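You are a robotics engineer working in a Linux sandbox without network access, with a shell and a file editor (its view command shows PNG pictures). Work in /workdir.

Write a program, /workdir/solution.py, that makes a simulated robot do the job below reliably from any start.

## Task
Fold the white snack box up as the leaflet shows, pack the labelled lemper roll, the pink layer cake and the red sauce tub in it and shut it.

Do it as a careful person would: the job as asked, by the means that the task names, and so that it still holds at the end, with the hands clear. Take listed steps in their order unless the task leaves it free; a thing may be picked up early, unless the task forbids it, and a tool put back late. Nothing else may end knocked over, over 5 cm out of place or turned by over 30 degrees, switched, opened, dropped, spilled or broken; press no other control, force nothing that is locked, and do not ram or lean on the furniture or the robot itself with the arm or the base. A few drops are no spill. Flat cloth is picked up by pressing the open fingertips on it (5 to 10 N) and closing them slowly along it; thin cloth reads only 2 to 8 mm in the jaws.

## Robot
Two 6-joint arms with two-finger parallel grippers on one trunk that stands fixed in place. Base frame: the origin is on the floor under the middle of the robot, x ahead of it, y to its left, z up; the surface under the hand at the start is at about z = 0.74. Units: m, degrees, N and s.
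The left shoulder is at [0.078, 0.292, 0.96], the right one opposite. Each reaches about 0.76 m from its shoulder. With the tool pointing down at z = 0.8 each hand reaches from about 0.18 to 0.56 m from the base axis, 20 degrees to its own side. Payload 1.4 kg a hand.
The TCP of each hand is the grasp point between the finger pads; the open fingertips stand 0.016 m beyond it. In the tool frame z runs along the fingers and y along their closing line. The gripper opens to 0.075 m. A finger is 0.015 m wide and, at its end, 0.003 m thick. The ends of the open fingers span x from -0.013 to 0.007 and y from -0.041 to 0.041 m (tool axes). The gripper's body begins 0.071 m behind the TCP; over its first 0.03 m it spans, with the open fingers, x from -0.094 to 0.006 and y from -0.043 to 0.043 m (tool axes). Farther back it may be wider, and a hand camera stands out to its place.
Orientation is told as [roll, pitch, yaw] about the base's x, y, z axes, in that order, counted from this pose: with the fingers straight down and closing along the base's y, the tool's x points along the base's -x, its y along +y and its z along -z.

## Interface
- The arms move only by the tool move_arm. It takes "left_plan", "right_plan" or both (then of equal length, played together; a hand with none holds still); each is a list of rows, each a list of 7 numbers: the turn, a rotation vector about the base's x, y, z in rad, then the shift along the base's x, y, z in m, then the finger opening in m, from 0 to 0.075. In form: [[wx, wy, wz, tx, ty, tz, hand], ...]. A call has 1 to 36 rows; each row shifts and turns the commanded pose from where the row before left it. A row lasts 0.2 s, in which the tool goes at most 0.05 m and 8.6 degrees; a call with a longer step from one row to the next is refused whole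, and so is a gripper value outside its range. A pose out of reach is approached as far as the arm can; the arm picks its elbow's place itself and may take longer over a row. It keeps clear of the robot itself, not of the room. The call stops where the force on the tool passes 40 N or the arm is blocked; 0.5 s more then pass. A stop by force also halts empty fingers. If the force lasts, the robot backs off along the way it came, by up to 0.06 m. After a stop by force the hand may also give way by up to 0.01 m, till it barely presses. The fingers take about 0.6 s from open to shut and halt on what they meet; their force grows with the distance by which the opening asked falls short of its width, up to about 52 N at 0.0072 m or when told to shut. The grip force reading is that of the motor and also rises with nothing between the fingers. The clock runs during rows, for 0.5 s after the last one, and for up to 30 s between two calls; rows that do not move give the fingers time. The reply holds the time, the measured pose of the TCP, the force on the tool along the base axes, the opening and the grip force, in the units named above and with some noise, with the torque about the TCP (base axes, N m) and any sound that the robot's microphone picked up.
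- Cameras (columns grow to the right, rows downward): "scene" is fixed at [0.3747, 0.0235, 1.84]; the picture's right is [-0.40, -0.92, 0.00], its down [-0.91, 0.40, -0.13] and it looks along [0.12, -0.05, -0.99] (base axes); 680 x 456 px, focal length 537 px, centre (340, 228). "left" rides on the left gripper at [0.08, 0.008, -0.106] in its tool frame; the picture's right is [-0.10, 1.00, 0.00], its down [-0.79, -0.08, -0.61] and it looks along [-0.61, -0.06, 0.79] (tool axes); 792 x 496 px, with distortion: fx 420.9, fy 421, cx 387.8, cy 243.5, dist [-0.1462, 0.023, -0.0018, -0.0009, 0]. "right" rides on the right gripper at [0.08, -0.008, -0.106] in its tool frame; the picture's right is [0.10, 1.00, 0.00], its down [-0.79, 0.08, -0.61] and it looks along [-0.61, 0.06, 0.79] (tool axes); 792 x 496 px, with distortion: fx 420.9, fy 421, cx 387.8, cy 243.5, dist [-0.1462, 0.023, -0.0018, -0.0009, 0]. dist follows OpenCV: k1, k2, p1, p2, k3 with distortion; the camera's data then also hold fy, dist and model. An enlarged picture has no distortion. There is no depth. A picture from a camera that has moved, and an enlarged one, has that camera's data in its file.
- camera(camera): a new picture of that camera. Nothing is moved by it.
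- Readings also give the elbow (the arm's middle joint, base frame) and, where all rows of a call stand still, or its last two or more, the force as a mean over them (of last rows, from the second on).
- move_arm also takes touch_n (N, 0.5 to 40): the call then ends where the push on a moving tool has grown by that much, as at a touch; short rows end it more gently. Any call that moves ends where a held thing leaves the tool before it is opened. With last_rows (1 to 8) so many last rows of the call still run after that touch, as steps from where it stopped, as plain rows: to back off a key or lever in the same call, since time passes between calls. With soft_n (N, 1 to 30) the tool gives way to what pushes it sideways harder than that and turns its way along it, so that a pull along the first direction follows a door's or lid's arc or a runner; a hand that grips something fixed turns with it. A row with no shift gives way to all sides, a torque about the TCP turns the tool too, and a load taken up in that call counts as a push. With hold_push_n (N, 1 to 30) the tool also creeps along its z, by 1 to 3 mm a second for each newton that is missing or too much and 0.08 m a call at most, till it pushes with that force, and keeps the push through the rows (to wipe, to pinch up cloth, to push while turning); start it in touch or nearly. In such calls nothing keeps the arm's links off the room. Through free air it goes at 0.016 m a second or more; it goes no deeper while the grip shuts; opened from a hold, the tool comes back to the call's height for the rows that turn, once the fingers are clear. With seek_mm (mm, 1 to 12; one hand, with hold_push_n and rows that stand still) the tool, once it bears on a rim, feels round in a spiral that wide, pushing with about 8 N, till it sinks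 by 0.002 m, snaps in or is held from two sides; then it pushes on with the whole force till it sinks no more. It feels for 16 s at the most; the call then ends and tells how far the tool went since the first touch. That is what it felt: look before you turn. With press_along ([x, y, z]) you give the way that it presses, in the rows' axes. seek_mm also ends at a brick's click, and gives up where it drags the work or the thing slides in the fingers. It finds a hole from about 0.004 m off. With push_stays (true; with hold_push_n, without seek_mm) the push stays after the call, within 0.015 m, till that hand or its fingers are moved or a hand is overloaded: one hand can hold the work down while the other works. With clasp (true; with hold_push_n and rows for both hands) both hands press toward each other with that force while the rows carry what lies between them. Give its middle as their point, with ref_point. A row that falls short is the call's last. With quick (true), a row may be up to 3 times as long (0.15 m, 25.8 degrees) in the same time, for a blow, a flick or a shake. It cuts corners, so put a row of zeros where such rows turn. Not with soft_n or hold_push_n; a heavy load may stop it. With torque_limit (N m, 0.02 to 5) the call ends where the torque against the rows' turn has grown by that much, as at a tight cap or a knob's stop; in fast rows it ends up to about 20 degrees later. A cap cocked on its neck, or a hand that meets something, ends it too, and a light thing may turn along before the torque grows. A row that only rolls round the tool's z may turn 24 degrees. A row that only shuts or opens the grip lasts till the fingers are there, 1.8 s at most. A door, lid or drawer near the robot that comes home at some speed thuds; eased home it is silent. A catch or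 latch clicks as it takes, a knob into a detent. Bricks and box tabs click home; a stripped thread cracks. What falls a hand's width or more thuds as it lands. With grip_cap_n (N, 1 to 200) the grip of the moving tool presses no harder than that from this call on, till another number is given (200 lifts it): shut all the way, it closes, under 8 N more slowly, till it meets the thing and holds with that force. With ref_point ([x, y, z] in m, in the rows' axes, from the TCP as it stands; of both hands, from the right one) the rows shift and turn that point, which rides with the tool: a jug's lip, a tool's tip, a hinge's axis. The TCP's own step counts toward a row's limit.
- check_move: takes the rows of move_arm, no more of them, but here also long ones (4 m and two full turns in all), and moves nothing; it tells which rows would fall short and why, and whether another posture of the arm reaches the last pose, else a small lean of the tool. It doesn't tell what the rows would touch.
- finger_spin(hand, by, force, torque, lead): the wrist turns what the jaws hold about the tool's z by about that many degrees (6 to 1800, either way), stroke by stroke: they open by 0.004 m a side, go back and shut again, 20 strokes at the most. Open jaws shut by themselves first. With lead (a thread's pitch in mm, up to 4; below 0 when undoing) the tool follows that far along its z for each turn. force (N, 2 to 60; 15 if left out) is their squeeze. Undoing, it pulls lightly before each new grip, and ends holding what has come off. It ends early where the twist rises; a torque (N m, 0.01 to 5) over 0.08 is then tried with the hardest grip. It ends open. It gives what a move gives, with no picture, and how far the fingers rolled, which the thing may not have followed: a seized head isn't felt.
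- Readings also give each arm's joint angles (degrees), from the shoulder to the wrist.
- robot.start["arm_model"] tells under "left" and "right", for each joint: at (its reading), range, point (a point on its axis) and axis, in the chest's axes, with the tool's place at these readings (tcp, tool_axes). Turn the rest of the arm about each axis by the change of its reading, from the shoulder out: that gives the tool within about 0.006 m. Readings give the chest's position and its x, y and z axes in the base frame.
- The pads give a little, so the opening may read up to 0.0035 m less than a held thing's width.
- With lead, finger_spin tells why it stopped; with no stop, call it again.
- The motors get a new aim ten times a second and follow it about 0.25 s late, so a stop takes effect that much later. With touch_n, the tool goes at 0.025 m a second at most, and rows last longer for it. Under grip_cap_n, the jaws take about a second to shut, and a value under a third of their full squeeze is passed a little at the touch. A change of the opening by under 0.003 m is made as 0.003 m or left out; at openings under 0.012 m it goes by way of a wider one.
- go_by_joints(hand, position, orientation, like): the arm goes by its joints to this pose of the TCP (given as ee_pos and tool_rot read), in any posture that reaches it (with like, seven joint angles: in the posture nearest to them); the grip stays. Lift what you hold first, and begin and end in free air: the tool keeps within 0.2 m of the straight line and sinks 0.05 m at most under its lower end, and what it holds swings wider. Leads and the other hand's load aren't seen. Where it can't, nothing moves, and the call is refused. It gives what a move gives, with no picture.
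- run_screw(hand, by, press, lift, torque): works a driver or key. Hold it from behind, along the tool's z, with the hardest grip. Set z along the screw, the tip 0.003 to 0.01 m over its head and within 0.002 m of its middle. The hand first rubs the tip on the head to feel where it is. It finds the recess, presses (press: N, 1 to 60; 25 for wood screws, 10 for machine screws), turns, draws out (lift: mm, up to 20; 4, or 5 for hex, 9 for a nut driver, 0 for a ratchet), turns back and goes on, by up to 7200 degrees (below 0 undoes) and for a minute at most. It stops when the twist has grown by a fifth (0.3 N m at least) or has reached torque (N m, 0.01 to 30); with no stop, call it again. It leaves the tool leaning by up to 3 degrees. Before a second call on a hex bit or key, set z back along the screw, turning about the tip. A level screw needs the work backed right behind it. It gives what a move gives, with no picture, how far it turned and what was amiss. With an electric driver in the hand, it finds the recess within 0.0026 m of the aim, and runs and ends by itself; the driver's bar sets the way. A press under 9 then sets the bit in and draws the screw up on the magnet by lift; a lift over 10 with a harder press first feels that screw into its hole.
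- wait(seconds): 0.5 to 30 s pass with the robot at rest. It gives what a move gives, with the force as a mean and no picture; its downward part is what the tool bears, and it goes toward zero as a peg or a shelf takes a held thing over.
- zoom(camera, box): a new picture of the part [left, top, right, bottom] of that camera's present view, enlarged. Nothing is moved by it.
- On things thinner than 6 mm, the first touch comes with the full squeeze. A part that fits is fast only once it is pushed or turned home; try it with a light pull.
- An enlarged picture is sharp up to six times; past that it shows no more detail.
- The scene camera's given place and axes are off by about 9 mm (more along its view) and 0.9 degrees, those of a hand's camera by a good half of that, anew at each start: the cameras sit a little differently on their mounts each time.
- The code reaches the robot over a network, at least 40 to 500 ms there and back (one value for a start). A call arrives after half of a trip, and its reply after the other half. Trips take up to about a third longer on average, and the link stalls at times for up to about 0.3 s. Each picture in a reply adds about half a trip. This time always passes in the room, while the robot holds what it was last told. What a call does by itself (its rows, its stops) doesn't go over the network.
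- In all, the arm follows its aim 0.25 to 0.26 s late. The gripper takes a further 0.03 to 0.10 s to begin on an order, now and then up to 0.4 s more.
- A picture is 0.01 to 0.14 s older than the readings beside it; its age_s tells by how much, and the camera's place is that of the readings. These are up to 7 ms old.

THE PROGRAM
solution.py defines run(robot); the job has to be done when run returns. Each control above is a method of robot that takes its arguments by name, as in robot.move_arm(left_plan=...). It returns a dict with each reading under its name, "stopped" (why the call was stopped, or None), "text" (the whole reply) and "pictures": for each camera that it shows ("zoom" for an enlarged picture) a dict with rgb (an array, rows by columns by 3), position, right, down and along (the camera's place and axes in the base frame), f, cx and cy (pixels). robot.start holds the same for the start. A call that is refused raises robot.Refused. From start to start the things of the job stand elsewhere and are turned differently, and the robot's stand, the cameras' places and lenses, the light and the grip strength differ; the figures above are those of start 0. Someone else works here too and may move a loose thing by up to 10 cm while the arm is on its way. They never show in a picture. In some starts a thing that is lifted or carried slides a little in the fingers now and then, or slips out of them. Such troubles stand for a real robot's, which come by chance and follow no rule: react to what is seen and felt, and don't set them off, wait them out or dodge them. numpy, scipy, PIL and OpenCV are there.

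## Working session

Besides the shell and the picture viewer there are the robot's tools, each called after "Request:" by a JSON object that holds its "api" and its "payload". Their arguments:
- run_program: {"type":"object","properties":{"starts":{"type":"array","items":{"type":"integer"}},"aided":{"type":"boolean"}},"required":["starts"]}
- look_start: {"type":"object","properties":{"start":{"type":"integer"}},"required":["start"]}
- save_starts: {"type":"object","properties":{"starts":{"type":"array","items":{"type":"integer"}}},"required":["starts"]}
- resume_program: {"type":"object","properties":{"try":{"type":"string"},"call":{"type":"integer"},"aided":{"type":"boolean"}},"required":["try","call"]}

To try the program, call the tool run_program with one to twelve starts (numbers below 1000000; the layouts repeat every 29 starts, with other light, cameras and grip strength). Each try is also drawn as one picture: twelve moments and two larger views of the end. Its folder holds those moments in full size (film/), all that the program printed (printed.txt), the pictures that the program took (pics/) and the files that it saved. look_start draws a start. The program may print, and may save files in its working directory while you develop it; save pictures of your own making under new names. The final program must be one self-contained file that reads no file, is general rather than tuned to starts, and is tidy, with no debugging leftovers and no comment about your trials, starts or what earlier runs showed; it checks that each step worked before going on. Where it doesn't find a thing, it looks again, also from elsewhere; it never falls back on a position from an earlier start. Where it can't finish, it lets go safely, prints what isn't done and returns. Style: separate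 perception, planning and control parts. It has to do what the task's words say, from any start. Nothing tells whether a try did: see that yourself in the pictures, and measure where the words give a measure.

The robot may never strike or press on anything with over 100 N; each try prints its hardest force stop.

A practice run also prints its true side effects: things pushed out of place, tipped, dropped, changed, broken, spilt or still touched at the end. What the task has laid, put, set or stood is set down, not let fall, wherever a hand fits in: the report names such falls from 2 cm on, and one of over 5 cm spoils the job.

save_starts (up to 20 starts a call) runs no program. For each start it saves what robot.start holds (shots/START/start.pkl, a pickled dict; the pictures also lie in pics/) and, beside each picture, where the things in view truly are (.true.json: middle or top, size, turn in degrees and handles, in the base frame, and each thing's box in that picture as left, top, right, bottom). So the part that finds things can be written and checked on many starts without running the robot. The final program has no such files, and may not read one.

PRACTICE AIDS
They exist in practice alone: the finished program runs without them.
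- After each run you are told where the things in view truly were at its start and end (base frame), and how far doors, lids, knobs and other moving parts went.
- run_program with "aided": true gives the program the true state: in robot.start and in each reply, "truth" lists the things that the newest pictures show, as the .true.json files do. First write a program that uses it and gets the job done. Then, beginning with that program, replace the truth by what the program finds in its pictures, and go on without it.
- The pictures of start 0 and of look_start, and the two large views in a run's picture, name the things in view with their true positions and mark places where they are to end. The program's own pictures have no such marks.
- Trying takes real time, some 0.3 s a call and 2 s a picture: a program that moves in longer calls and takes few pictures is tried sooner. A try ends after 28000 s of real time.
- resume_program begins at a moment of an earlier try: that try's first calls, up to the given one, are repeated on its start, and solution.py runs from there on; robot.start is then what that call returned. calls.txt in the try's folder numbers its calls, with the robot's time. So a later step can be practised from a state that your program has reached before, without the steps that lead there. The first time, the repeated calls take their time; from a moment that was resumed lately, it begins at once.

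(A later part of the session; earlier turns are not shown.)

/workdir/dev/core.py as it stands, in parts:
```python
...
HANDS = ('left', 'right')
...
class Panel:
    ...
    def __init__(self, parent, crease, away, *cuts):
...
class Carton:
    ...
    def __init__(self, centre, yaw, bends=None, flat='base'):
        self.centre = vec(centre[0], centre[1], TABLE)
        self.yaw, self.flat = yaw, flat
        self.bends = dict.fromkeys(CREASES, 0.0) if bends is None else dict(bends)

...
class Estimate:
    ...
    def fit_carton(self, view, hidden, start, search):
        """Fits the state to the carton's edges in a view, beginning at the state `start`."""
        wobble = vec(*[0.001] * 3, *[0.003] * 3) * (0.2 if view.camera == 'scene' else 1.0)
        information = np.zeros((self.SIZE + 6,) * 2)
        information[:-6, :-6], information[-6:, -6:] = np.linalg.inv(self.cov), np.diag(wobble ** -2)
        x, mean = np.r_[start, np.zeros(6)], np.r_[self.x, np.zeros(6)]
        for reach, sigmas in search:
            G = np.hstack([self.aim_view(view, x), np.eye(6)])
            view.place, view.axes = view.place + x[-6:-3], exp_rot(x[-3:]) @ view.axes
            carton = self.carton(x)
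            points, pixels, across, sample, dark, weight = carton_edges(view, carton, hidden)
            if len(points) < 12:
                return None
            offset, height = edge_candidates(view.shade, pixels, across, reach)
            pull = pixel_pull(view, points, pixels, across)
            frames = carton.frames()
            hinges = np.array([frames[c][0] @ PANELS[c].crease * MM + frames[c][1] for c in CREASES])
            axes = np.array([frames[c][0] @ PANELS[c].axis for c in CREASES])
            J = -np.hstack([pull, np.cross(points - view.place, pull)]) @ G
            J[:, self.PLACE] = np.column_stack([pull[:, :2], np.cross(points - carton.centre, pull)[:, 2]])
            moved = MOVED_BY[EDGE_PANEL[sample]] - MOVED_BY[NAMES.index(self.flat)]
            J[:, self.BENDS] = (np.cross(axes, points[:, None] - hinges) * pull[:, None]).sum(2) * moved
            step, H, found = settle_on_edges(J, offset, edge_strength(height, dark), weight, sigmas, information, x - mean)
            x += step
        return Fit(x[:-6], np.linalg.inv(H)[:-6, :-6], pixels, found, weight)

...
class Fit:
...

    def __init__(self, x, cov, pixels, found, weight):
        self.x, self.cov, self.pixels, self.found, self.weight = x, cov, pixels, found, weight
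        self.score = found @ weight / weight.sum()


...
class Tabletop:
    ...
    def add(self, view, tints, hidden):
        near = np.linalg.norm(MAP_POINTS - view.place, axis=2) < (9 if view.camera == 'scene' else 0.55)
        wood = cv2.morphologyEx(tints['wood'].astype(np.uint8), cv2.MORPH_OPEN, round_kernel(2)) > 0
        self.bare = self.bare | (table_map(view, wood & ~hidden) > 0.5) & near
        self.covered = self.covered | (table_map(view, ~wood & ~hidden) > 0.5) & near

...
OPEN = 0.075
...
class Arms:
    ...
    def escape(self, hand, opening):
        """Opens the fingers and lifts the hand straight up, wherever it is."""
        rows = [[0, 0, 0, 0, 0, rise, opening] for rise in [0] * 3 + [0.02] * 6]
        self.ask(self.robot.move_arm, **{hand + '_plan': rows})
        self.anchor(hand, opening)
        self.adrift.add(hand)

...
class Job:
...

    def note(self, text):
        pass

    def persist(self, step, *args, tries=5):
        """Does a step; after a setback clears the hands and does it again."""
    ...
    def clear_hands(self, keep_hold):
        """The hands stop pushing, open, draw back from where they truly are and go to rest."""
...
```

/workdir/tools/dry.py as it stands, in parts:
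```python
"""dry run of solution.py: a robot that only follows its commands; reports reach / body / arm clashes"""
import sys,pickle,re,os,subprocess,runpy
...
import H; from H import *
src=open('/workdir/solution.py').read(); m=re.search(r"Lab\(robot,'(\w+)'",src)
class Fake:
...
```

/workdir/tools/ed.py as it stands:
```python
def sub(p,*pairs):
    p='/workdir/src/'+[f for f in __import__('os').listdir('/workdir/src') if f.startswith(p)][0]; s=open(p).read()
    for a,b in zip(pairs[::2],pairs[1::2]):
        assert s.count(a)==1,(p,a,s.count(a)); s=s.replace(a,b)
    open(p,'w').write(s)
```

```bash
cd /workdir && sed -n 1,380p src/d_plan.py
```

```text
# ----------------------------------------------------------------------------
# Planning: poses, reach and clearance
# ----------------------------------------------------------------------------
class Setback(Exception):
    """A step that didn't go as planned; it may be tried again."""


OPEN = 0.075
HAND_AT = {-1: 'left', 1: 'right'}
TIP = vec(-1.5, 0, 16) * MM
PLATE = vec(12, 0, -66) * MM


class Aim:
    """A pose for a hand: the tool point `offset` lies at `point` and pushes with `force` and `moment`."""

    def __init__(self, point, axes, opening, offset=TIP, force=0 * Z, moment=0 * Z):
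        self.point, self.axes, self.opening = point, axes, opening
        self.offset, self.force, self.moment = offset, force, moment

    def but(self, **changes):
        return Aim(**{**vars(self), **changes})

    def shifted(self, shift):
        return self.but(point=self.point + shift)

    def turned(self, centre, axis, degrees):
        R = turn(axis, degrees)
        return self.but(point=centre + R @ (self.point - centre), axes=R @ self.axes)

    def relaxed(self):
        return self.but(force=0 * Z, moment=0 * Z)

    def withdrawn(self, distance):
        return self.relaxed().shifted(-distance * self.axes[:, 2])

    def towards(self, other, share):
        mixed = {k: v + share * (vars(other)[k] - v) for k, v in vars(self).items()}
        return Aim(**{**mixed, 'axes': exp_rot(share * log_rot(other.axes @ self.axes.T)) @ self.axes})

    def joints(self, hand):
        return inverse(hand, self.point - self.axes @ self.offset, self.axes)

    def torques(self, hand, q):
        return jacobian(hand, q).T @ np.r_[self.force, self.moment + np.cross(self.axes @ self.offset, self.force)]

    def command(self, hand, q):
        """The joint angles to ask for, so that the soft joints stand at q and give the force."""
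        if not (self.force.any() or self.moment.any()):
            return q
        return q + self.torques(hand, q) * (1 / JOINT_STIFFNESS + JOINT_GIVE)


def aim_of(hand, q, opening):
    p, R = forward(hand, q)
    return Aim(p + R @ TIP, R, opening)


def pad(opening, side):
    """The end of one finger's pad in the tool frame; side is the sign of that finger's y."""
    return TIP + Y * side * opening / 2


def pointing(heading, lean):
    """The direction that is `lean` degrees from straight down toward a level heading."""
    return unit(heading) * sind(lean) - Z * cosd(lean)


def reach_margin(hand, aims):
    """The least joint margin over some aims and over the commands that their forces take."""
    margins = []
    for aim in aims:
        q = aim.joints(hand)
        margins += [joint_margin(q)] + ([] if q is None else [joint_margin(aim.command(hand, q))])
    return min(margins)


def drawn_in(hand, aim):
    """An aim and its stand-ins ever nearer to the shoulder, for a pose at the end of the arm's reach."""
    return (aim.shifted(-back * outward(hand, aim.point)) for back in np.arange(0, 0.025, 0.003))


def trunk_margin(hand, q, opening):
    """How far the hand and wrist stay ahead of the space that the robot keeps for its own trunk."""
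    corners = np.vstack(robot_pieces(hand, q, opening)[:-2])
    return np.min(corners[corners[:, 2] < 1.03, 0], initial=1.0) - 0.18


def feasible(hand, aims, obstacles=None, clearance=0.003):
    if reach_margin(hand, aims) < 5:
        return False
    poses = [(aim, aim.joints(hand)) for aim in aims]
    return (all(trunk_margin(hand, aim.command(hand, q), aim.opening) > 0.015 for aim, q in poses) and
            (obstacles is None or all(room(hand, q, aim.opening, obstacles, clearance) >= clearance for aim, q in poses)))


def gap(pieces, points, beyond=0.06):
    """How near convex pieces come to points; anything farther than `beyond` counts as that far."""
    least = beyond
    for corners in pieces:
        near = points[((points > corners.min(0) - least) & (points < corners.max(0) + least)).all(1)]
        if len(near):
            planes = ConvexHull(corners).equations
            least = min(least, (near @ planes[:, :3].T + planes[:, 3]).max(1).min())
    return least


def rest_aim(hand):
    return Aim(vec(0.27, 0.40 * SIDE[hand], 0.93), TOOL_DOWN, OPEN)


def raised_aim(hand):
    """Here an arm is clear of the sight of a scene camera that stands low at its side."""
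    return aim_of(hand, np.radians([15, -20, 90, 60, 90, 0]), OPEN)


def lookout_aim(hand):
    return Aim(vec(0.34, 0.15 * SIDE[hand], 0.95), tool_frame(pointing(X, 10), x=turn(Z, 20 * SIDE[hand]) @ -X), OPEN)


def room(hand, q, opening, obstacles, beyond=0.06):
    """How far an arm stays from the table and from some points."""
    pieces = robot_pieces(hand, q, opening)
    return min(gap(pieces, obstacles, beyond), np.vstack(pieces)[:, 2].min() - TABLE)


def outward(hand, point):
    return unit(level(point - SHOULDER[hand]))


def plan_travel(hand, start, goal, obstacles, wanted=0.02):
    """The aims of a way through free air: the first one that keeps clear, else the clearest."""
    def raised(aim, height):
        options = [aim.shifted(height * Z - back * outward(hand, aim.point))
                   for back in (0, 0.04, 0.08, 0.12)]
        return [a for a in options if reach_margin(hand, [a]) > 3][:1]

    def clearance(way):
        joints = [aim.joints(hand) for aim in [start] + way]
        opening = max(start.opening, goal.opening)
        ends = [room(hand, q, opening, obstacles) for q in (joints[0], joints[-1])]
        least = wanted
        for a, b in zip(joints, joints[1:]):
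            for share in np.linspace(0, 1, 2 + int(abs(b - a).max() / 0.12))[1:]:
                q = a + (b - a) * share
                allowed = [end + 0.03 * abs(q - e).max() - 0.003 for end, e in zip(ends, (joints[0], joints[-1]))]
                least = min(least, room(hand, q, opening, obstacles) + wanted - min(wanted, *allowed))
        return least

    start, goal = (next((a for a in drawn_in(hand, aim.relaxed()) if reach_margin(hand, [a]) > 0), None) for aim in (start, goal))
    if start is None or goal is None:
        raise Setback('a pose is out of reach of the %s hand' % hand)
    ways = [[]] + [raised(start, a) * (a > 0) + middle + raised(goal, b) * (b > 0)
                   for middle in ([], [rest_aim(hand)])
                   for a, b in ((0, 0.06), (0.06, 0), (0.06, 0.06), (0, 0.14), (0.14, 0), (0.14, 0.14), (0.24, 0.24))]
    best = (-np.inf, [])
    for way in ways:
        best = max(best, (clearance(way + [goal]), way + [goal]), key=lambda pair: pair[0])
        if best[0] >= wanted:
            break
    return best[1]


def plan_survey(hand, carton):
    """Poses from which a hand's camera sees the flat blank, as unlike each other as may be."""
    s = SIDE[hand]
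    middle = vec(np.clip(carton.centre[0], 0.40, 0.46), s * np.clip(s * carton.centre[1], -0.08, 0.2), TABLE)
    aims = [Aim(middle + vec(dx, dy * s, z), tool_frame(pointing(heading, lean), x=turn(Z, roll * s) @ -X), OPEN)
            for dx, dy, z, heading, lean, roll in ((-0.07, 0.04, 0.12, X, 0, 0), (-0.02, 0.10, 0.09, -s * Y, 20, -60),
                                                   (-0.02, 0.02, 0.07, X, 25, 20), (-0.04, -0.02, 0.08, -s * Y, 15, -10),
                                                   (0.0, 0.12, 0.10, -s * Y, 5, -100))]
    return [aim for aim in aims if feasible(hand, [aim])]


# ----------------------------------------------------------------------------
# Planning: strokes that fold the card
# ----------------------------------------------------------------------------
WORK_PLACE = Carton((0.43, 0.0), 270)


class Bench:
    """The places at which the box is worked on. On side 1 the flat blank has its lid to the robot's right;
    side -1 is the mirror image. `setback` brings the unfolded box nearer to the robot."""

    def __init__(self, side, setback):
        self.side = side
        self.flat = self.place(0.45 - setback, 0.0, 180)
        self.tipped = self.place(0.47 - min(setback, 0.025), 0.15, 148).lying_on('back')
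        self.level = self.place(0.44 - min(setback, 0.055), 0.03, 160)
        self.turned = self.place(0.44 - min(setback, 0.02), 0.05, 243)

    def place(self, x, y, yaw):
        return Carton((x, y * self.side), 90 + self.side * (yaw - 90))


def back_wall_hold(carton, side):
    """The open fingertips keep the back wall flat on the table."""
    heading = turn(Z, 7 * side) @ -carton.axes[:, 1]
    return Aim(carton.at(30 * side, 88, 3), tool_frame(pointing(heading, 20), x=heading), OPEN, force=-20 * Z)


def plan_raising(carton, side, squeeze):
    """The end of one pad bears on the front wall's cut edge and raises the base by friction. An edge that is
    off the table already is taken farther up the pad."""
    push, opening, start = carton.axes[:, 1], 0.03, max(carton.bends['back'], 0)
    axes = tool_frame(pointing(push, 15), x=side * carton.axes[:, 0])
    offset = front_pad(carton, axes, opening) - min(2 * start, 4) * MM * Z
    aims = []
    for t in np.linspace(start, 62, 9):
        tipped = carton.lying_on('back').bent({'back': t})
        lift = np.interp(t, (start, start + 14, 45, 60), (0, 2.2, 2.15, 1.9))
        force = vec(0, np.interp(t, (30, 60), (squeeze, squeeze - 2)), lift)
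        aims.append(Aim(tipped.on('front', 35 * side, -126, 0), axes, opening, offset, tipped.frames()['base'][0] @ force))
    return aims


def front_grip(carton, side, y=-74, opening=0.0, tilt=0.0):
    """The hand that raised the base has the front wall, beside the notch."""
    return pinch(carton, 'front', -40 * side, y, 25 * side, side, opening, tilt)


def plan_leading(side, start, end, count, press, pivot=61.5):
    """The hand on the front wall leads the box from one state to another and presses its line y = pivot on the table."""
    aims = []
    for share in np.linspace(0, 1, count + 1)[1:]:
        carton = start.towards(end, share)
        aim = front_grip(carton, side)
        aims.append(aim.but(force=-press * Z, moment=np.cross(carton.at(0, pivot) - aim.point, -press * Z)))
    return aims


def plan_overfolding(carton, bench):
    """The base is slid aside and laid far over toward the lid, for a wall springs back by almost half."""
    start, end = bench.tipped.bent({'back': 60}), bench.tipped.bent({'back': 148})
    return plan_leading(bench.side, carton.bent({'back': 45}), start, 3, 1) + plan_leading(bench.side, start, end, 6, 5)


def plan_front_wall(bench):
    """The base comes down on the table again, and the front wall is bent past upright."""
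    side, level = bench.side, bench.level.lying_on('back').bent({'back': 45})
    halfway = bench.tipped.towards(level, 0.45).bent({'back': 85})
    return (plan_leading(side, bench.tipped.bent({'back': 148}), halfway, 3, 0.5) + plan_leading(side, halfway, level, 2, 0)
            + plan_leading(side, bench.level, bench.level.bent({'front': 45}), 1, 4, 40)
            + plan_leading(side, bench.level.bent({'front': 45}), bench.level.bent({'front': 118}), 4, 3, 40))


def plan_turning(bench):
    upright = {'front': 90}
    return (plan_leading(bench.side, bench.level.bent({'front': 118}), bench.level.bent(upright), 2, 2, 0)
            + plan_leading(bench.side, bench.level.bent(upright), bench.turned.bent(upright), 6, 0.5, -61.5))


def plan_counter(hold, aims, grip_of_table=0.15):
    """The holding hand's aims: it takes that part of the other hand's level force which the table doesn't."""
    out = []
    for aim in aims:
        size = np.linalg.norm(level(aim.force)) + 1e-9
        out.append(hold.but(force=hold.force - level(aim.force) * max(1 + grip_of_table * hold.force[2] / size, 0)))
    return out


def pinch(carton, name, x, y, slant, camera, opening=0.0, tilt=0.0):
    """Fingertips on a panel's point (x, y), pointing at its crease, slanted in its plane and tilted out of it."""
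    R, panel = carton.frames()[name][0], PANELS[name]
    side = X if panel.away[1] else Y
    along = R @ turn(panel.axis, tilt) @ (-panel.away * cosd(slant) - side * sind(slant))
    return Aim(carton.on(name, x, y), tool_frame(along, x=camera * (R @ side)), opening)


def leaning(carton, side, inward, forward, roll=0.0):
    """Tool axes for a hand that comes from one side and from the front; unrolled, its camera is at the front."""
    along = carton.axes @ vec(-side * np.tan(np.radians(inward)), np.tan(np.radians(forward)), -1)
    return tool_frame(along, x=carton.axes @ vec(side * sind(roll), -cosd(roll), 0))


FINGER_RIBS = np.vstack([np.linspace(FINGER[0][i], FINGER[0][j], 38) for i, j in ((0, 4), (2, 5), (1, 6), (3, 7))]) * MM


def touch(carton, name, x, y, axes, force, opening=0.0, offset=TIP):
    """The finger that `offset` is on, or both, lie against a panel's outer face, the tip over its point (x, y), and push."""
    R, t = carton.frames()[name]
    aim = Aim(carton.on(name, x, y, 0), axes, opening, offset, force * R[:, 2])
    ribs = np.vstack([(FINGER_RIBS + Y * opening / 2) * vec(1, s, 1) for s in (1, -1) if s * offset[1] >= 0])
    ribs = ((ribs - offset) @ axes.T + aim.point - t) @ R / MM
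    hull = PANELS[name].hull.astype(np.float32)
    depth = max([0] + [z for u, v, z in ribs if cv2.pointPolygonTest(hull, (float(u), float(v)), False) >= 0])
    return aim.shifted(-depth * MM * R[:, 2])


def front_pad(carton, axes, opening):
    return pad(opening, -np.sign(axes[:, 1] @ carton.axes[:, 1]))


def with_run_out(aims, before, after, back):
    """A stroke with a way in, a second's rest at its end and a way out."""
    end = aims[-1].relaxed()
    return [aims[0].relaxed().shifted(before)] + aims + aims[-1:] * 5 + [end, end.shifted(after), end.shifted(after).withdrawn(back)]


def plan_front_ear(carton, side):
    """An ear springs back by almost half, so it is pushed round till it lies on its wall."""
    ear, back = ('front ear', side), carton.axes[:, 1]
    aims = [touch(carton.bent({ear: t}), ear, side * 127, -89.5, leaning(carton, side, 30, 15), 3.3)
            for t in (0, 30, 60, 90, 120, 150, 174)]
    return with_run_out(aims, -0.012 * back, 0.01 * back, 0.08)


def plan_back_ear(carton, side):
    """The back wall is not held: it follows the finger forward and then backward."""
    ear, back = ('back ear', side), carton.axes[:, 1]
    stations = ((0, carton.bends['back'], 46, 28), (20, 85, 46, 30), (55, 88, 44, 34), (90, 85, 40, 40),
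                (120, 78, 37, 40), (145, 70, 34, 41), (170, 62, 32, 42))
    aims = [touch(carton.bent({ear: t, 'back': wall}), ear, side * 133, 83.5, leaning(carton, side, inward, forward, -21), 2.8)
            for t, wall, inward, forward in stations]
    return with_run_out(aims, 0.008 * back, -0.01 * back, 0.08)


def plan_righting(carton, side):
    """A push from behind on the lid's wing sets the back wall upright."""
    aims = [touch(carton.bent({'back': t}), ('wing', side), side * 122, 178, leaning(carton, side, 55, 22, -20), force)
            for t, force in ((43, 0), (56, 0.4), (70, 0.7), (82, 1.0), (92, 1.5))]
    out = side * carton.axes[:, 0]
    return [aims[0].shifted(0.05 * out)] + aims + [aims[3].relaxed()] + [aims[2].relaxed().shifted(d * out) for d in (0.02, 0.05)]


def plan_side_wall(carton, side):
    """The leading finger, hooked under the free edge, raises the outer wall and lays the inner wall over level."""
    stations = ((14, 0, 48, 8, 48, 0, 1.0, 0.8), (25, 0, 47, 10, 45, 0, 1.9, 1.2), (42, 0, 43, 15, 42, 0, 1.9, 0.6),
                (65, 0, 35, 22, 42, 0, 1.9, 0), (90, 0, 22, 28, 44, 0, 2.5, 0), (90, 30, 12, 31, 46, 0, 4.5, 0),
                (90, 60, 5, 31, 44, 0.036, 4.5, -0.5), (90, 88, 0, 31, 40, 0.072, 4.5, -1.2))
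    aims, inner = [], ('inner', side)
    for outer, rim, inward, forward, reach, opening, push, drag in stations:
        bent, axes = carton.bent({('outer', side): outer, ('rim', side): rim, inner: 0}), leaning(carton, side, inward, forward)
        leading = pad(opening, -side * np.sign(axes[:, 1] @ carton.axes[:, 0]))
        aim = touch(bent, inner, side * (170 + reach), 5, axes, push, opening, leading)
        aims.append(aim.but(force=aim.force - drag * side * bent.frames()[inner][0][:, 0]))
    return aims


def plan_tuck(carton, side):
    """One finger takes the inner wall down while the other keeps the outer wall upright."""
    inward = -side * carton.axes[:, 0]
    stations = ((84, 5, 55, 31, 0.072, 4, 1.2), (75, 12, 45, 35, 0.056, 4, 1.2), (75, 22, 34, 40, 0.052, 2.5, 1.2),
                (75, 36, 25, 44, 0.05, 1.5, 1.2), (86, 38, 25, 44, 0.028, 0.5, 1.2), (93, 38, 25, 44, 0.016, 0, 0.8))
    return [Aim(carton.at(side * x, y, z), leaning(carton, side, 0, lean), opening, force=push * inward - press * Z)
            for x, y, z, lean, opening, press, push in stations]


def side_hold(carton, side, opening, press):
    """The fingers are astride a side wall and the plate between them bears on its top."""
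    return Aim(carton.at(side * 95, -29, 68), leaning(carton, side, 0, 44), opening, PLATE, -press * Z)


def box_hold(carton, side):
    """How the hand of one side keeps the box down: by the front wall, clear of the ear, or by the finished side wall."""
    if carton.bends['front ear', side] < 45:
        return pinch(carton, 'front', side * 65, -72, side * 30, side).but(force=-8 * Z)
    if carton.bends['inner', side] < 45:
        return pinch(carton, 'front', side * 52, -94, side * 37, side).but(force=-8 * Z)
    if not carton.near(WORK_PLACE, 0.03, 9):
        return pinch(carton, 'front', side * 30, -98, side * 25, side).but(force=-8 * Z)
    return Aim(carton.at(side * 95, -12, 51), leaning(carton, side, 0, 56), 0.0, force=-10 * Z)


def carried(aim, start, end, panel):
    """The aim that goes along with a panel from one state of the carton to another."""
    (R0, t0), (R1, t1) = start.frames()[panel], end.frames()[panel]
    return aim.but(point=R1 @ R0.T @ (aim.point - t0) + t1, axes=R1 @ R0.T @ aim.axes)


def plan_squaring(carton, side):
    """The holding hand slides the box to its place and sets the front wall upright."""
    end = Carton(WORK_PLACE.centre, WORK_PLACE.yaw, {**carton.bends, 'front': 90})
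    hold = box_hold(carton, side)
    aims = [carried(hold, carton, carton.towards(end, share), 'front') for share in (0.33, 0.66, 1)]
    return [aim.but(force=-0.5 * Z) for aim in aims] + aims[-1:]
```

```bash
cd /workdir && sed -n 381,711p src/d_plan.py; cat dev/R.py; cat /tmp/stub.py
```

```text
def plan_bracing(hold, aims):
    """The holding hand's aims: it takes most of the other hand's level force."""
    forces = [-0.8 * level(aim.force) for aim in aims]
    return [hold.but(force=hold.force + f, moment=hold.moment + np.cross(level(aim.point - hold.point), f))
            for aim, f in zip(aims, forces)]


def plan_flap(carton, side):
    """The pinched flap is turned by a couple that leaves the lid's own crease unloaded; then the upper finger goes on."""
    def grip(angle):
        return pinch(carton.bent({'flap': angle}), 'flap', side * 45, 288, side * 48, side)

    crease, couple = carton.on('lid', side * 45, 246), 0.28
    force = -couple / 0.1195 * carton.normal('lid')
    aims = [aim.but(force=force, moment=couple * carton.axes[:, 0] + np.cross(crease - aim.point, force))
            for aim in map(grip, (22, 40, 58, 76))]
    for t, pitch, opening, back, down in ((76, 76, 0.0, 1.3, 5.2), (80, 74, 0.012, 1.4, 5.4), (92, 70, 0.03, 1.9, 5.4),
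                                          (108, 66, 0.03, 2.6, 5.2)):
        axes = grip(pitch).axes
        aims.append(Aim(carton.bent({'flap': t, 'lid': 6}).on('flap', side * 45, 288, 0), axes, opening,
                        pad(opening, np.sign(axes[2, 1])), carton.axes @ vec(0, back, -down)))
    return aims


def plan_wing(carton, side, peak):
    """The front finger takes the wing round, low down, where that hardly bends the lid, and with the force `peak` where
    the crease resists most; then wing and lid are squeezed together. Gives the push, the squeeze and the way out."""
    wing, axes = ('wing', side), leaning(carton, side, 52, 0, -90)
    stations = ((0, 2.5, 0.064), (15, 5, 0.064), (28, peak, 0.064), (32, peak, 0.064), (45, peak - 0.5, 0.064),
                (60, peak - 1.2, 0.064), (90, 5, 0.064), (115, 4.8, 0.06), (138, 4.8, 0.04))
    aims = [touch(carton.bent({wing: t}), wing, side * 129, 175, axes, push, opening, front_pad(carton, axes, opening))
            for t, push, opening in stations]
    shut = Aim(carton.on('lid', side * 52, 173, 3), axes, 0.0)
    leave = [aims[-1].relaxed(), aims[-2].relaxed(), aims[-3].withdrawn(0.01), aims[-3].withdrawn(0.06)]
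    return [aims[0].relaxed().shifted(0.018 * carton.axes[:, 1])] + aims, [shut] * 10, leave


FORK = 0.037


def plan_fork_entry(carton, side, lead):
    """The front fingertip takes the flap down, square to it, and follows the lid as that gives and comes back;
    the other comes to lie behind the lid. A forward force of `lead` makes up for the joints' friction."""
    axes, aims, rest = leaning(carton, side, 55, 0, 90), [], carton.bends['flap']
    for share, opening, ahead in ((0, 0.068, 0.5), (0.25, 0.068, 1), (0.5, 0.066, 1), (0.75, 0.06, 0.5), (1, 0.052, 0)):
        angle, push = rest + share * (114 - rest), 0.3 + 5.5 * share
        bent = carton.bent({'flap': angle, 'lid': carton.bends['lid'] + push * (46 + 119.5 * cosd(angle)) / 22 + 3 * share})
        corner = front_pad(carton, axes, opening) + 6.5 * MM * X
        aims.append(Aim(bent.on('flap', side * 25, 291, 0), axes, opening, corner,
                        push * bent.normal('flap') - ahead * lead * carton.axes[:, 1]))
    return [aims[0].relaxed().shifted(-0.02 * carton.normal('flap'))] + aims


def lid_fork(carton, side, angle):
    """The fingertips are astride the flap's crease, and press so steeply that the table's friction holds the box."""
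    bent = carton.bent({'lid': angle, 'flap': np.interp(angle, (20, 62), (127, 117))})
    axes = leaning(carton, side, np.interp(angle, (5, 60), (52, 32)), np.interp(angle, (5, 60), (0, 22)), 90)
    across = -np.sign(axes[:, 1] @ carton.axes[:, 1]) * axes[:, 1] * FORK / 2
    faces = np.array([bent.normal('lid'), bent.normal('flap'), carton.axes[:, 0]])
    touched = [bent.on('lid', 0, 246, 0) + across, bent.on('flap', 0, 246, 0) - across, carton.at(side * 25, 0)]
    middle = np.linalg.solve(faces, (faces * touched).sum(1))
    push = carton.axes @ pointing(-Y, np.interp(angle, (0, 12, 65), (0, 10, 4)))
    lever = np.cross(middle - bent.on('lid', 0, 126.5), push) @ carton.axes[:, 0]
    force = np.interp(angle - carton.bends['lid'], (0, 12), (4.0, 0.28 / max(lever, 0.05)))
    return Aim(middle, axes, FORK, vec(5, 0, 16) * MM, force * push)


def plan_shutting(carton, side, start):
    """The front finger lets the flap go and passes over the front wall; the rear one presses the lid home."""
    aims = []
    for t, forward, opening, press in ((start + 3, 6, 0.05, 3.0), (max(start + 6, 82), 2, 0.064, 3.5), (91, 2, 0.064, 8)):
        axes = leaning(carton, side, 32, forward, 90)
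        rear = (front_pad(carton, axes, opening) + 6.5 * MM * X) * vec(1, -1, 1)
        aims.append(Aim(carton.bent({'lid': t}).on('lid', side * 25, 210, 0), axes, opening, rear, -press * Z))
    return aims


def side_lookout(carton, side):
    """From here the hand's camera sees the lid from its end, against the table."""
    return Aim(carton.at(side * 170, 0, 130), leaning(carton, side, 15, 0, 90), OPEN)


# ----------------------------------------------------------------------------
# Planning: sliding the flat blank
# ----------------------------------------------------------------------------
FOLLOWS = 0.75  # the share of the fingertips' way that the blank goes along with
SLIDE_SPOTS = [(sx * x, y) for sx in (1, -1) for x, y in ((20, -95), (60, -102), (60, -35), (60, 35), (60, 95), (62, 152), (62, 218), (10, 230),
                                                          (45, 275), (130, -35), (130, 35), (205, -30), (205, 30), (114, 195))]


def blank_insets():
    """How far each point of the flat blank lies inside its outline; the base's middle is at (320, 320)."""
    mask = np.zeros((640, 640), np.uint8)
    for panel in PANELS.values():
        cv2.fillConvexPoly(mask, (panel.hull[:, ::-1] + 320).round().astype(np.int32), 1)
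    return cv2.distanceTransform(cv2.morphologyEx(mask, cv2.MORPH_CLOSE, round_kernel(2)), cv2.DIST_L2, 5)


BLANK_INSETS = blank_insets()


def stays_on_blank(point, start, led):
    """Whether a fingertip is still on the blank, which lags behind the place that it is led to."""
    places = [start.towards(led, share).local(point)[:2] for share in (FOLLOWS - 0.15, 1)]
    return all(BLANK_INSETS[tuple(np.clip(place + 320, 0, 639).astype(int))] > 10 for place in places)


def plan_slide_way(carton, goal, tabletop):
    """The places through which the blank goes to its goal, clear of what stands behind it."""
    count = int(max(abs(wrap(goal.yaw - carton.yaw)) / 8, np.linalg.norm(goal.centre - carton.centre) / 0.03)) + 1
    way = [carton.towards(goal, k / count) for k in range(1, count + 1)]
    return [carton] + [Carton(c.centre - tabletop.overrun(c) * X, c.yaw) for c in way]


def pressing_aims(hand, way, spot):
    """Shut fingertips press on a spot of the blank and pull it along against the table's friction."""
    points, aims = [carton.at(*spot, 3) for carton in way], []
    for before, point in zip(points[:1] + points, points):
        out = outward(hand, point)
        lean = np.interp((point - SHOULDER[hand]) @ out, (0.25, 0.42, 0.62), (-12, 0, 35))
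        pull = (point - before) / max(np.linalg.norm(point - before), 0.005)
        aims.append(Aim(point, tool_frame(pointing(out, lean), x=-out), 0.0, force=2.3 * pull - 6 * Z))
    return aims


def slide_stroke(hand, way, spot, tabletop):
    """The pressing aims, for as far along the way as the hand can keep to the spot."""
    aims = pressing_aims(hand, way, spot)
    good = [tabletop.inset(a.point) > 0.02 and stays_on_blank(a.point, way[0], led) and feasible(hand, [a, a.withdrawn(0.03)])
            for a, led in zip(aims, way)]
    return aims[:(good + [False]).index(False)]


def plan_slide(way, tabletop):
    """Both hands' aims for the longest stroke along the way; they must be far apart to turn the blank."""
    options = {hand: [slide_stroke(hand, way, spot, tabletop) for spot in SLIDE_SPOTS] for hand in HANDS}
    pairs = []
    for left in options['left']:
        for right in options['right']:
            spans = [a.point - b.point for a, b in zip(left, right)]
            count = ([np.linalg.norm(span) > 0.2 and span[1] > 0.14 for span in spans] + [False]).index(False)
            if count > 1:
                pairs.append((count, min(min(span[1] for span in spans[:count]), 0.3), left[:count], right[:count]))
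    for _, _, left, right in sorted(pairs, key=lambda pair: pair[:2], reverse=True):
        if all(gap(robot_pieces('left', a.joints('left'), 0), piece_points(robot_pieces('right', b.joints('right'), 0))) > 0.04
               for a, b in zip(left, right)):
            return {'left': left, 'right': right}
    return None


def plan_drag(way, tabletop):
    """One hand's aims for drawing the blank along a way without a turn, from as near to its middle as may be."""
    for spot in sorted(SLIDE_SPOTS, key=lambda spot: np.hypot(spot[0], spot[1] - 60)):
        hand, aims = max(((hand, slide_stroke(hand, way, spot, tabletop)) for hand in HANDS), key=lambda pair: len(pair[1]))
        if len(aims) > min(2, len(way) - 1):
            return {hand: aims[:6]}
    raise Setback('no hand can get at the blank')


def swept_points(carton, bench, tabletop):
    """Where the box and the hands will come near the table while it is brought to the bench and folded."""
    walls = {'front': 90, 'back': 60}
    legs = ((bench.flat.lying_on('back').bent({'back': 45}), bench.tipped.bent({'back': 60})),
            (bench.tipped.bent({'back': 60}), bench.tipped.bent({'back': 138})),
            (bench.level.bent(walls), bench.turned.bent(walls)), (bench.turned.bent(walls), WORK_PLACE.bent(walls)))
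    states = plan_slide_way(carton, bench.flat, tabletop) + [a.towards(b, t) for a, b in legs for t in np.linspace(0, 1, 7)]
    points = [carton_points(state) for state in states]
    for side, hand in HAND_AT.items():
        under = plan_side_wall(WORK_PLACE.bent(walls), side)[0]
        for aim in plan_back_ear(WORK_PLACE.bent(walls), side)[:3] + [under, under.shifted(-0.035 * side * Y)]:
            points.append(piece_points(robot_pieces(hand, aim.joints(hand), aim.opening)[:8]))
    points = np.vstack(points)
    return points[points[:, 2] < TABLE + 0.042]


# ----------------------------------------------------------------------------
# Planning: moving the snacks
# ----------------------------------------------------------------------------
GRASP = vec(-2, 0, 8) * MM
HOVER = 0.065
# Ways into the box that leave room for the hand: x, y, the hand's heading from the box's y, its lean and its tilt.
SLOTS = {'lemper roll': ((-24, 24, 2, 38, 0), (-24, 22, 1, 34, 0)),
         'layer cake': ((-24, -20, 0, 21, 0), (-24, -19, 0, 25, 0)),
         'sauce tub': ((49, 6, -19, 31, -3), (48, 4, 100, 7, -13))}


class Grip:
    """How a hand has a snack: its heading from the snack's length, its lean that way, its tilt across it,
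    and how far it stays short of the snack's middle."""

    def __init__(self, hand, heading, lean, tilt=0.0, short=0.0):
        self.hand, self.heading, self.lean, self.tilt, self.short = hand, heading, lean, tilt, short

    def by_ends(self, snack):
        return not snack.round and abs(sind(self.heading)) > 0.75

    def width(self, snack):
        return snack.size[int(self.by_ends(snack))]

    def aim(self, snack, spare):
        """The aim on a snack, with the fingers `spare` wider than it."""
        ahead = turn(Z, snack.yaw + self.heading) @ Y
        axes = turn(ahead, self.tilt) @ tool_frame(pointing(ahead, self.lean), x=-ahead)
        height = 0.0165 + 0.03 * abs(sind(self.tilt))
        return Aim(snack.foot + height * Z - self.short * ahead, axes, float(np.clip(self.width(snack) + spare, 0, OPEN)), GRASP)

    def shut(self, snack):
        """Soft food gives most along its length; taken by its ends, it is squeezed by a set amount at the most."""
        return self.aim(snack, -0.005 if self.by_ends(snack) else -OPEN)

    def bite(self, snack):
        """How far the higher fingertip comes down the snack's side."""
        aim = self.aim(snack, 0)
        tips = [aim.point + aim.axes @ (pad(aim.opening, side) - aim.offset) for side in (1, -1)]
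        return snack.foot[2] + snack.size[2] - max(tip[2] for tip in tips)

    def held(self, snack, aim):
        """The snack as it lies in a hand that is at an aim."""
        moved = snack.at(snack.foot, bearing(-aim.axes[:, 0]) - 90 - self.heading)
        return moved.at(moved.foot + aim.point - self.shut(moved).point, moved.yaw)

    def approach(self, snack):
        aim = self.aim(snack, 0.036)
        return [aim.withdrawn(d) for d in (HOVER, HOVER / 2, 0)]

    def carry(self, stations):
        """Aims through places of the snack; the wrist turns the way that its range allows."""
        def roll(snack):
            return wrap(snack.yaw + self.heading + 90 - bearing(snack.foot - SHOULDER[self.hand]))

        aims = []
        for a, b in zip(stations, stations[1:]):
            count = 1 + int(max(np.linalg.norm(b.foot - a.foot) / 0.045, abs(roll(b) - roll(a)) / 25))
            for share in np.linspace(0, 1, count + 1)[1:]:
                foot = a.foot + share * (b.foot - a.foot)
                yaw = roll(a) + share * (roll(b) - roll(a)) + bearing(foot - SHOULDER[self.hand]) - 90 - self.heading
                aims.append((a.at(foot, yaw), self.shut(a.at(foot, yaw))))
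        return aims

    def can_carry(self, stations, obstacles):
        carried = self.carry(stations)
        return (feasible(self.hand, [aim for _, aim in carried], obstacles, 0.001) and
                all(gap([snack.placed(snack.body)], obstacles, 0.004) >= 0.004 for snack, _ in carried[:-1]))

    def passes(self, stations, points, berth):
        """Whether the arm keeps a berth from some points on its way through the stations."""
        return all(gap(robot_pieces(self.hand, aim.joints(self.hand), aim.opening), points, berth) >= berth
                   for _, aim in self.carry(stations))


def lifted(snack, height):
    return snack.at(vec(*snack.foot[:2], TABLE + height), snack.yaw)


def hands_for(snack):
    return sorted(HANDS, key=lambda hand: np.linalg.norm(snack.foot - SHOULDER[hand]))


def packing_grips(snack, obstacles):
    """The grips on a snack that will also fit into the box, each with its slot."""
    for hand in hands_for(snack):
        for slot in SLOTS[snack.name]:
            handy = bearing(outward(hand, snack.foot)) - 90 - snack.yaw
            for heading in ([handy + d for d in (0, 30, -30, 60, -60, 90, -90)] if snack.round else (90, 270)):
                grip = Grip(hand, heading, *slot[3:])
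                if feasible(hand, grip.approach(snack), obstacles):
                    yield grip, slot[:3]


def plan_packing(snack, carton, obstacles, skip=0):
    """A grip and the snack's stations: low to the box, up, over its wall and down into the snack's slot."""
    for grip, (x, y, heading) in islice(packing_grips(snack, obstacles), skip, None):
        yaw = carton.yaw + heading - grip.heading
        over, within, slot = (snack.at(carton.at(x, y - back, z), yaw) for back, z in ((20, 0), (8, 40), (0, 3)))
        asides = [snack.at(carton.at(-x * SIDE[grip.hand], y), yaw) for x, y in ((165, -25), (200, -35))] + [snack]
        for berth, high, aside, low in product((0.025, 0.012), (0.1, 0.082), asides, (0.015, 0.048)):
            stations = [snack, lifted(snack, low), lifted(aside, low), lifted(aside, high), lifted(over, high), within, slot]
            if grip.can_carry(stations, obstacles) and grip.passes(stations[:4], carton_points(carton), berth):
                return grip, stations
    return None


def any_grips(snack, obstacles):
    """All grips that reach a snack: those by its ends and the squarest first."""
    headings = ([(h, 0) for h in range(0, 360, 30)] if snack.round else
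                [(h + d, abs(d) / 8) for h in (90, 270) for d in (0, 12, -12)]
                + [(h + d, abs(d) / 15 + 6) for h in (0, 180) for d in (0, 15, -15, 30, -30)])
    postures = ([(lean, tilt, 0) for lean in (-30, -15, 0, 15, 28, 38, 46) for tilt in (0, 6, -6, 12, -12)]
                + [(49, 0, share) for share in (0, 0.5, 0.85)])
    grips = [(cost + abs(tilt) / 10 + abs(lean - 15) / 25 + 24 * share ** 2 + rank,
              Grip(hand, heading, lean, tilt, share * snack.size[int(abs(sind(heading)) < 0.75)] / 2))
             for rank, hand in enumerate(hands_for(snack)) for heading, cost in headings for lean, tilt, share in postures]
    return (grip for _, grip in sorted(grips, key=lambda pair: pair[0])
            if grip.bite(snack) > 0.006 and feasible(grip.hand, grip.approach(snack), obstacles))


def crowding(feet, swept, others):
    """How far places fall short of leaving room for the work and for fingers between the snacks."""
    short = np.maximum(0.05 - cKDTree(swept[:, :2]).query(feet[..., :2])[0], 0)
    return short + sum(np.maximum(0.095 - np.linalg.norm(feet - other.foot, axis=-1), 0) for other in others)


def lowest_way(grip, snack, parked, obstacles):
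    """Stations from one place to another: just off the bare table, but well above anything that lies on it."""
    for height, clearance in ((0.012, 0.02), (0.03, 0.02), (0.045, 0.004)):
        stations = [snack, lifted(snack, height), lifted(parked, height), parked]
        passage = np.vstack([station.placed(station.body) for station in stations[1:3]])
        if gap([passage], obstacles) >= clearance and grip.can_carry(stations, obstacles):
            return stations
    return None


def plan_parking(snack, others, swept, tabletop, obstacles, skip=0):
    """A grip and the stations that bring a snack to a free place, turned so that it can be packed from there."""
    feet = MAP_POINTS[::4, ::4].reshape(-1, 3)
    known = tabletop.bare[tabletop.cells(feet)] | (np.linalg.norm(feet - snack.foot, axis=1) < 0.06)
    feet = feet[known & (tabletop.inset(feet) > 0.04) & (cKDTree(obstacles).query(feet)[0] > 0.045)]
    grips = list(islice(any_grips(snack, obstacles), 12 + 2 * skip))
    for grip in grips[2 * skip:] + grips[:2 * skip]:
        out = np.linalg.norm(level(feet - SHOULDER[grip.hand]), axis=1)
        cost = (20 * crowding(feet, swept, others) + 0.3 * np.linalg.norm(feet - snack.foot, axis=1) + 2 * np.maximum(abs(out - 0.42) - 0.12, 0)
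                + 3 * np.maximum(0.07 - tabletop.inset(feet), 0) + 99 * (out > 0.61))
        for foot in feet[np.argsort(cost)[:40]]:
            for twist in (0, 30, -30, 60, -60):
                yaw = bearing(foot - SHOULDER[grip.hand]) + twist * SIDE[grip.hand] - 90
                for parked in (snack.at(foot, yaw + flip) for flip in ([-grip.heading] if snack.round else (90, 270))):
                    if feasible(grip.hand, grip.approach(parked), obstacles) and next(packing_grips(parked, obstacles), None):
                        stations = lowest_way(grip, snack, parked, obstacles)
                        if stations:
                            return grip, stations
    return None
"""step runner with logging for the whole pipeline"""
import pickle,sys,time,os,traceback,contextlib,glob
from H import *
SN={'lemper roll':'labelled lemper roll','layer cake':'pink layer cake','sauce tub':'red sauce tub'}
class Run:
    def __init__(s,robot,mark=None):
        if mark:
            m=pickle.load(open('/workdir/runs/'+mark+'.pkl','rb')); s.spy=Spy(robot,m['n'],m['start'],m['true'],m['box']); s.spy.things=m['things']; s.J=m['J']
            s.J.arms.robot=s.J.eyes.robot=s.spy
        else:
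            s.spy=Spy(robot); s.J=Job(s.spy)
        s.A,s.E,s.I=s.J.arms,s.J.estimate,s.J.eyes; s.last=dict(s.spy.true); s.k=0; s.said={}; s.hook()
    def hook(s):
        s.J.note=s.note
        def refine(view,*a,**k):
            f=Eyes.refine(s.I,view,*a,**k); s.k+=1
            g=f or s.E.fit_carton(view,s.E.robot_cover(view),s.E.x,a[0] if a else NEAR_SEARCH)
            print('[%d%s %s%s]'%(s.k,view.camera[0],g and '%.2f w%d'%(g.score,g.weight.sum()),'' if f else ' REJECTED'),end=''); Image.fromarray(draw_fit(view,g,s.E.robot_cover(view))).save('fit%02d.jpg'%s.k); return f
        s.I.refine=refine
    def mark(s,name):
        J=s.J; J.arms.robot=J.eyes.robot=None; del J.note,s.I.refine
        pickle.dump(dict(n=s.spy.n,start=s.spy.start,true=s.spy.true,box=s.spy.box,things=s.spy.things,J=J),open('%s.pkl'%name,'wb'))
        J.arms.robot=J.eyes.robot=s.spy; s.hook(); print('MARK',name,'call',s.spy.n,'t=%.0f'%getattr(s.spy,'time',0))
    def note(s,text):
        C=s.E.carton()
        if text.startswith('setback'): print('!!',' < '.join('%s:%d'%(x.name,x.lineno) for x in traceback.extract_tb(sys.exc_info()[2])[:0:-1]))
        if text.startswith('measured'):
            k=eval(text[9:text.rindex(' ')]) if '(' in text else text.split()[1]; v=text.split()[-1]; text='measured %s %s true %s'%(tag(k),v[:4],s.spy.angles(k))
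        if not text.startswith(('snacks','seen','gripped','set down','trouble','has force')): Lab.note(s,text)
        else:
            print('#%d %s'%(s.spy.n,text),end='')
            for n,k in {**s.J.loose,**s.J.packed}.items():
                t=s.spy.things.get(SN[n]); key=(tuple(k.foot),t and tuple(t['centre'])); same=s.said.get(n)==key; s.said[n]=key
                if t and not same: print(' %s at %s err(%.0f,%.0f,%.0f) z%.0f tilt%s'%(n[-4:],(np.array(t['centre'][:2])*1e3).round().astype(int),*((k.foot-t['centre'])[:2]*1e3),0 if k.round else wrap(k.yaw-t['yaw'],180),(t['centre'][2]-TABLE-k.size[2]/2)*1e3,t.get('tilt')),end='')
            print(' open',[round(s.A.opening(h)*1e3,1) for h in HANDS])
        if text=='looked':
            bad=['%s %.0f/%.0f'%(tag(k),C.bends[k],v) for k,v in s.spy.true.items() if abs(C.bends[k]-v)>5 and k in s.spy.seen]
            if bad: print('      est/true',', '.join(bad))
def main(robot,last=99,mark=None):
    """mark='075/13': go on after step 13 of run 075 at this start"""
    with open('log.txt','w',buffering=1) as f, contextlib.redirect_stdout(f):
        R=Run(robot,mark and mark.replace('/','_start%s/'%os.getcwd().split('start')[-1])); first=int(mark.split('/')[1])+1 if mark else 0; res='ok'
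        for i,(name,step) in list(enumerate(job_steps(R.J)))[first:last+1]:
            print('==',i,name)
            try: R.J.persist(step); R.mark(i)
            except Exception as e:
                print('!!',' < '.join('%s:%d'%(x.name,x.lineno) for x in traceback.extract_tb(e.__traceback__)[:1:-1]),repr(e)); res='FAILED in %d %s at call %d: %r'%(i,name,R.spy.n,e); R.I.view('scene'); R.note('failed'); break
            if i==0: T=R.J.tabletop; print('side',R.J.bench.side); m=np.dstack([T.bare*90+(T.extent>0)*60,(T.extent>0)*100,T.covered*80]).astype(np.uint8); m[T.cells(T.fixtures)]=255; Image.fromarray(m[::-1,::-1]).save('map.png')
        R.I.view('scene'); print('END',res,'|',R.spy.angles())
    print(res,'| setbacks',open('log.txt').read().count('setback:'),'|',R.spy.angles(*[k for k in ('lid','flap') if k in R.spy.true]))
import sys,os; sys.path.insert(0,'/workdir/dev')
from R import *
def run(robot): main(robot)
```

```bash
cd /workdir && cp -r src /tmp/src105 && python3 - <<'E'
import sys; sys.path.insert(0,'/workdir/tools')
from ed import sub
sub('g','''        for left in reversed(range(tries)):
            try:
                return step(*args)
            except Setback as setback:
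                self.note('setback: %s' % setback)
                self.clear_hands(keep_hold=left == tries - 1)
                if not left:
                    raise
                print('Trying again, for %s.' % setback)
''','''        for attempt in range(1, tries):
            try:
                return step(*args)
            except Setback as setback:
                self.note('setback: %s' % setback)
                print('Trying again, for %s.' % setback)
                self.clear_hands(keep_hold=attempt == 1)
        return step(*args)

    def give_up(self):
        """Lets go of everything, by the plainest means if need be."""
        try:
            self.clear_hands(keep_hold=False)
        except Setback:
            for hand in HANDS:
                self.arms.escape(hand, OPEN)
''')
sub('g','''        except Setback as setback:
            print('Stopped, for %s. Not done: %s.' % (setback, '; '.join(name for name, _ in steps[index:])))
            return
''','''        except Exception as trouble:
            print('Stopped, for %s. Not done: %s.' % (trouble, '; '.join(name for name, _ in steps[index:])))
            job.give_up()
            return
''')
sub('g','self.loose, self.packed, self.missed, self.holding = {}, {}, [], set()','self.loose, self.missed, self.holding = {}, [], set()')
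sub('g','self.packed[name] = self.loose.pop(name)','del self.loose[name]')
sub('c','''from the outline of the fingers; tells how well that fits."""''','''from the outline of the fingers."""''')
sub('c','''            self.x, self.cov = x, np.linalg.inv(H)
        return found.mean()
''','''            self.x, self.cov = x, np.linalg.inv(H)
''')
sub('a','''import re
from itertools''','''"""Folds the snack box from its flat blank, packs the lemper roll, the layer cake and the sauce tub, and shuts it.

The parts, in this order: models of the arms, the carton and the snacks; perception, which fits these models to
pictures; planning, which makes strokes of poses and forces; control, which plays them on the soft arms; and the job,
which strings the steps together, checks each one and repeats it after a setback.
"""
import re
from itertools''')
E
sed -i 's/{\*\*s.J.loose,\*\*s.J.packed}/s.J.loose/' dev/R.py
cat > tools/build.py <<'E'
import glob,sys,re
text=''.join(open(f).read() for f in sorted(glob.glob('/workdir/src/*.py')))
open('/workdir/dev/core.py','w').write(text)
if sys.argv[1:]==['final']:
    def rep(a,b):
        global text
        assert text.count(a)==1,a
        text=text.replace(a,b)
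    rep('    def note(self, text):\n        pass\n\n','')
    text=re.sub(r'^ *self\.note\(.*\)\n','',text,flags=re.M)
    rep('np.linalg.inv(H)[:-6, :-6], pixels, found, weight)','np.linalg.inv(H)[:-6, :-6], found, weight)')
    rep('''    def __init__(self, x, cov, pixels, found, weight):
        self.x, self.cov, self.pixels, self.found, self.weight = x, cov, pixels, found, weight
''','''    def __init__(self, x, cov, found, weight):
        self.x, self.cov, self.weight = x, cov, weight
''')
    assert 'note' not in text
    compile(text,'solution.py','exec')
    open('/workdir/solution.py','w').write(text)
E
python3 tools/build.py final; wc solution.py; python3 -m pyflakes solution.py 2>&1 | head; python3 - <<'E'
import ast,re,collections
t=open('/workdir/solution.py').read(); T=ast.parse(t)
defs=set()
for n in ast.walk(T):
    if isinstance(n,(ast.FunctionDef,ast.ClassDef)): defs.add(n.name)
    if isinstance(n,ast.Name) and isinstance(n.ctx,ast.Store): defs.add(n.id)
    if isinstance(n,ast.Attribute) and isinstance(n.ctx,ast.Store): defs.add(n.attr)
loads=collections.Counter([n.id for n in ast.walk(T) if isinstance(n,ast.Name) and isinstance(n.ctx,ast.Load)]+[n.attr for n in ast.walk(T) if isinstance(n,ast.Attribute) and isinstance(n.ctx,ast.Load)])
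print('unused',[d for d in defs if not loads[d]])
for f in ast.walk(T):
    if isinstance(f,ast.FunctionDef):
        st={n.id for n in ast.walk(f) if isinstance(n,ast.Name) and isinstance(n.ctx,ast.Store)}|{a.arg for a in f.args.args}
        ld={n.id for n in ast.walk(f) if isinstance(n,ast.Name) and isinstance(n.ctx,ast.Load)}
        u=st-ld-{'_','self'}
        if u: print(f.name,u)
print(sorted([len(l) for l in t.split('\n')])[-30:])
E
```

```text
  2512  14939 124976 solution.py
python3.13: No module named pyflakes
unused ['__init__', '_']
[126, 126, 126, 126, 126, 127, 127, 127, 127, 127, 128, 128, 128, 128, 129, 129, 129, 129, 130, 130, 131, 131, 131, 132, 133, 136, 138, 144, 144, 148]
```

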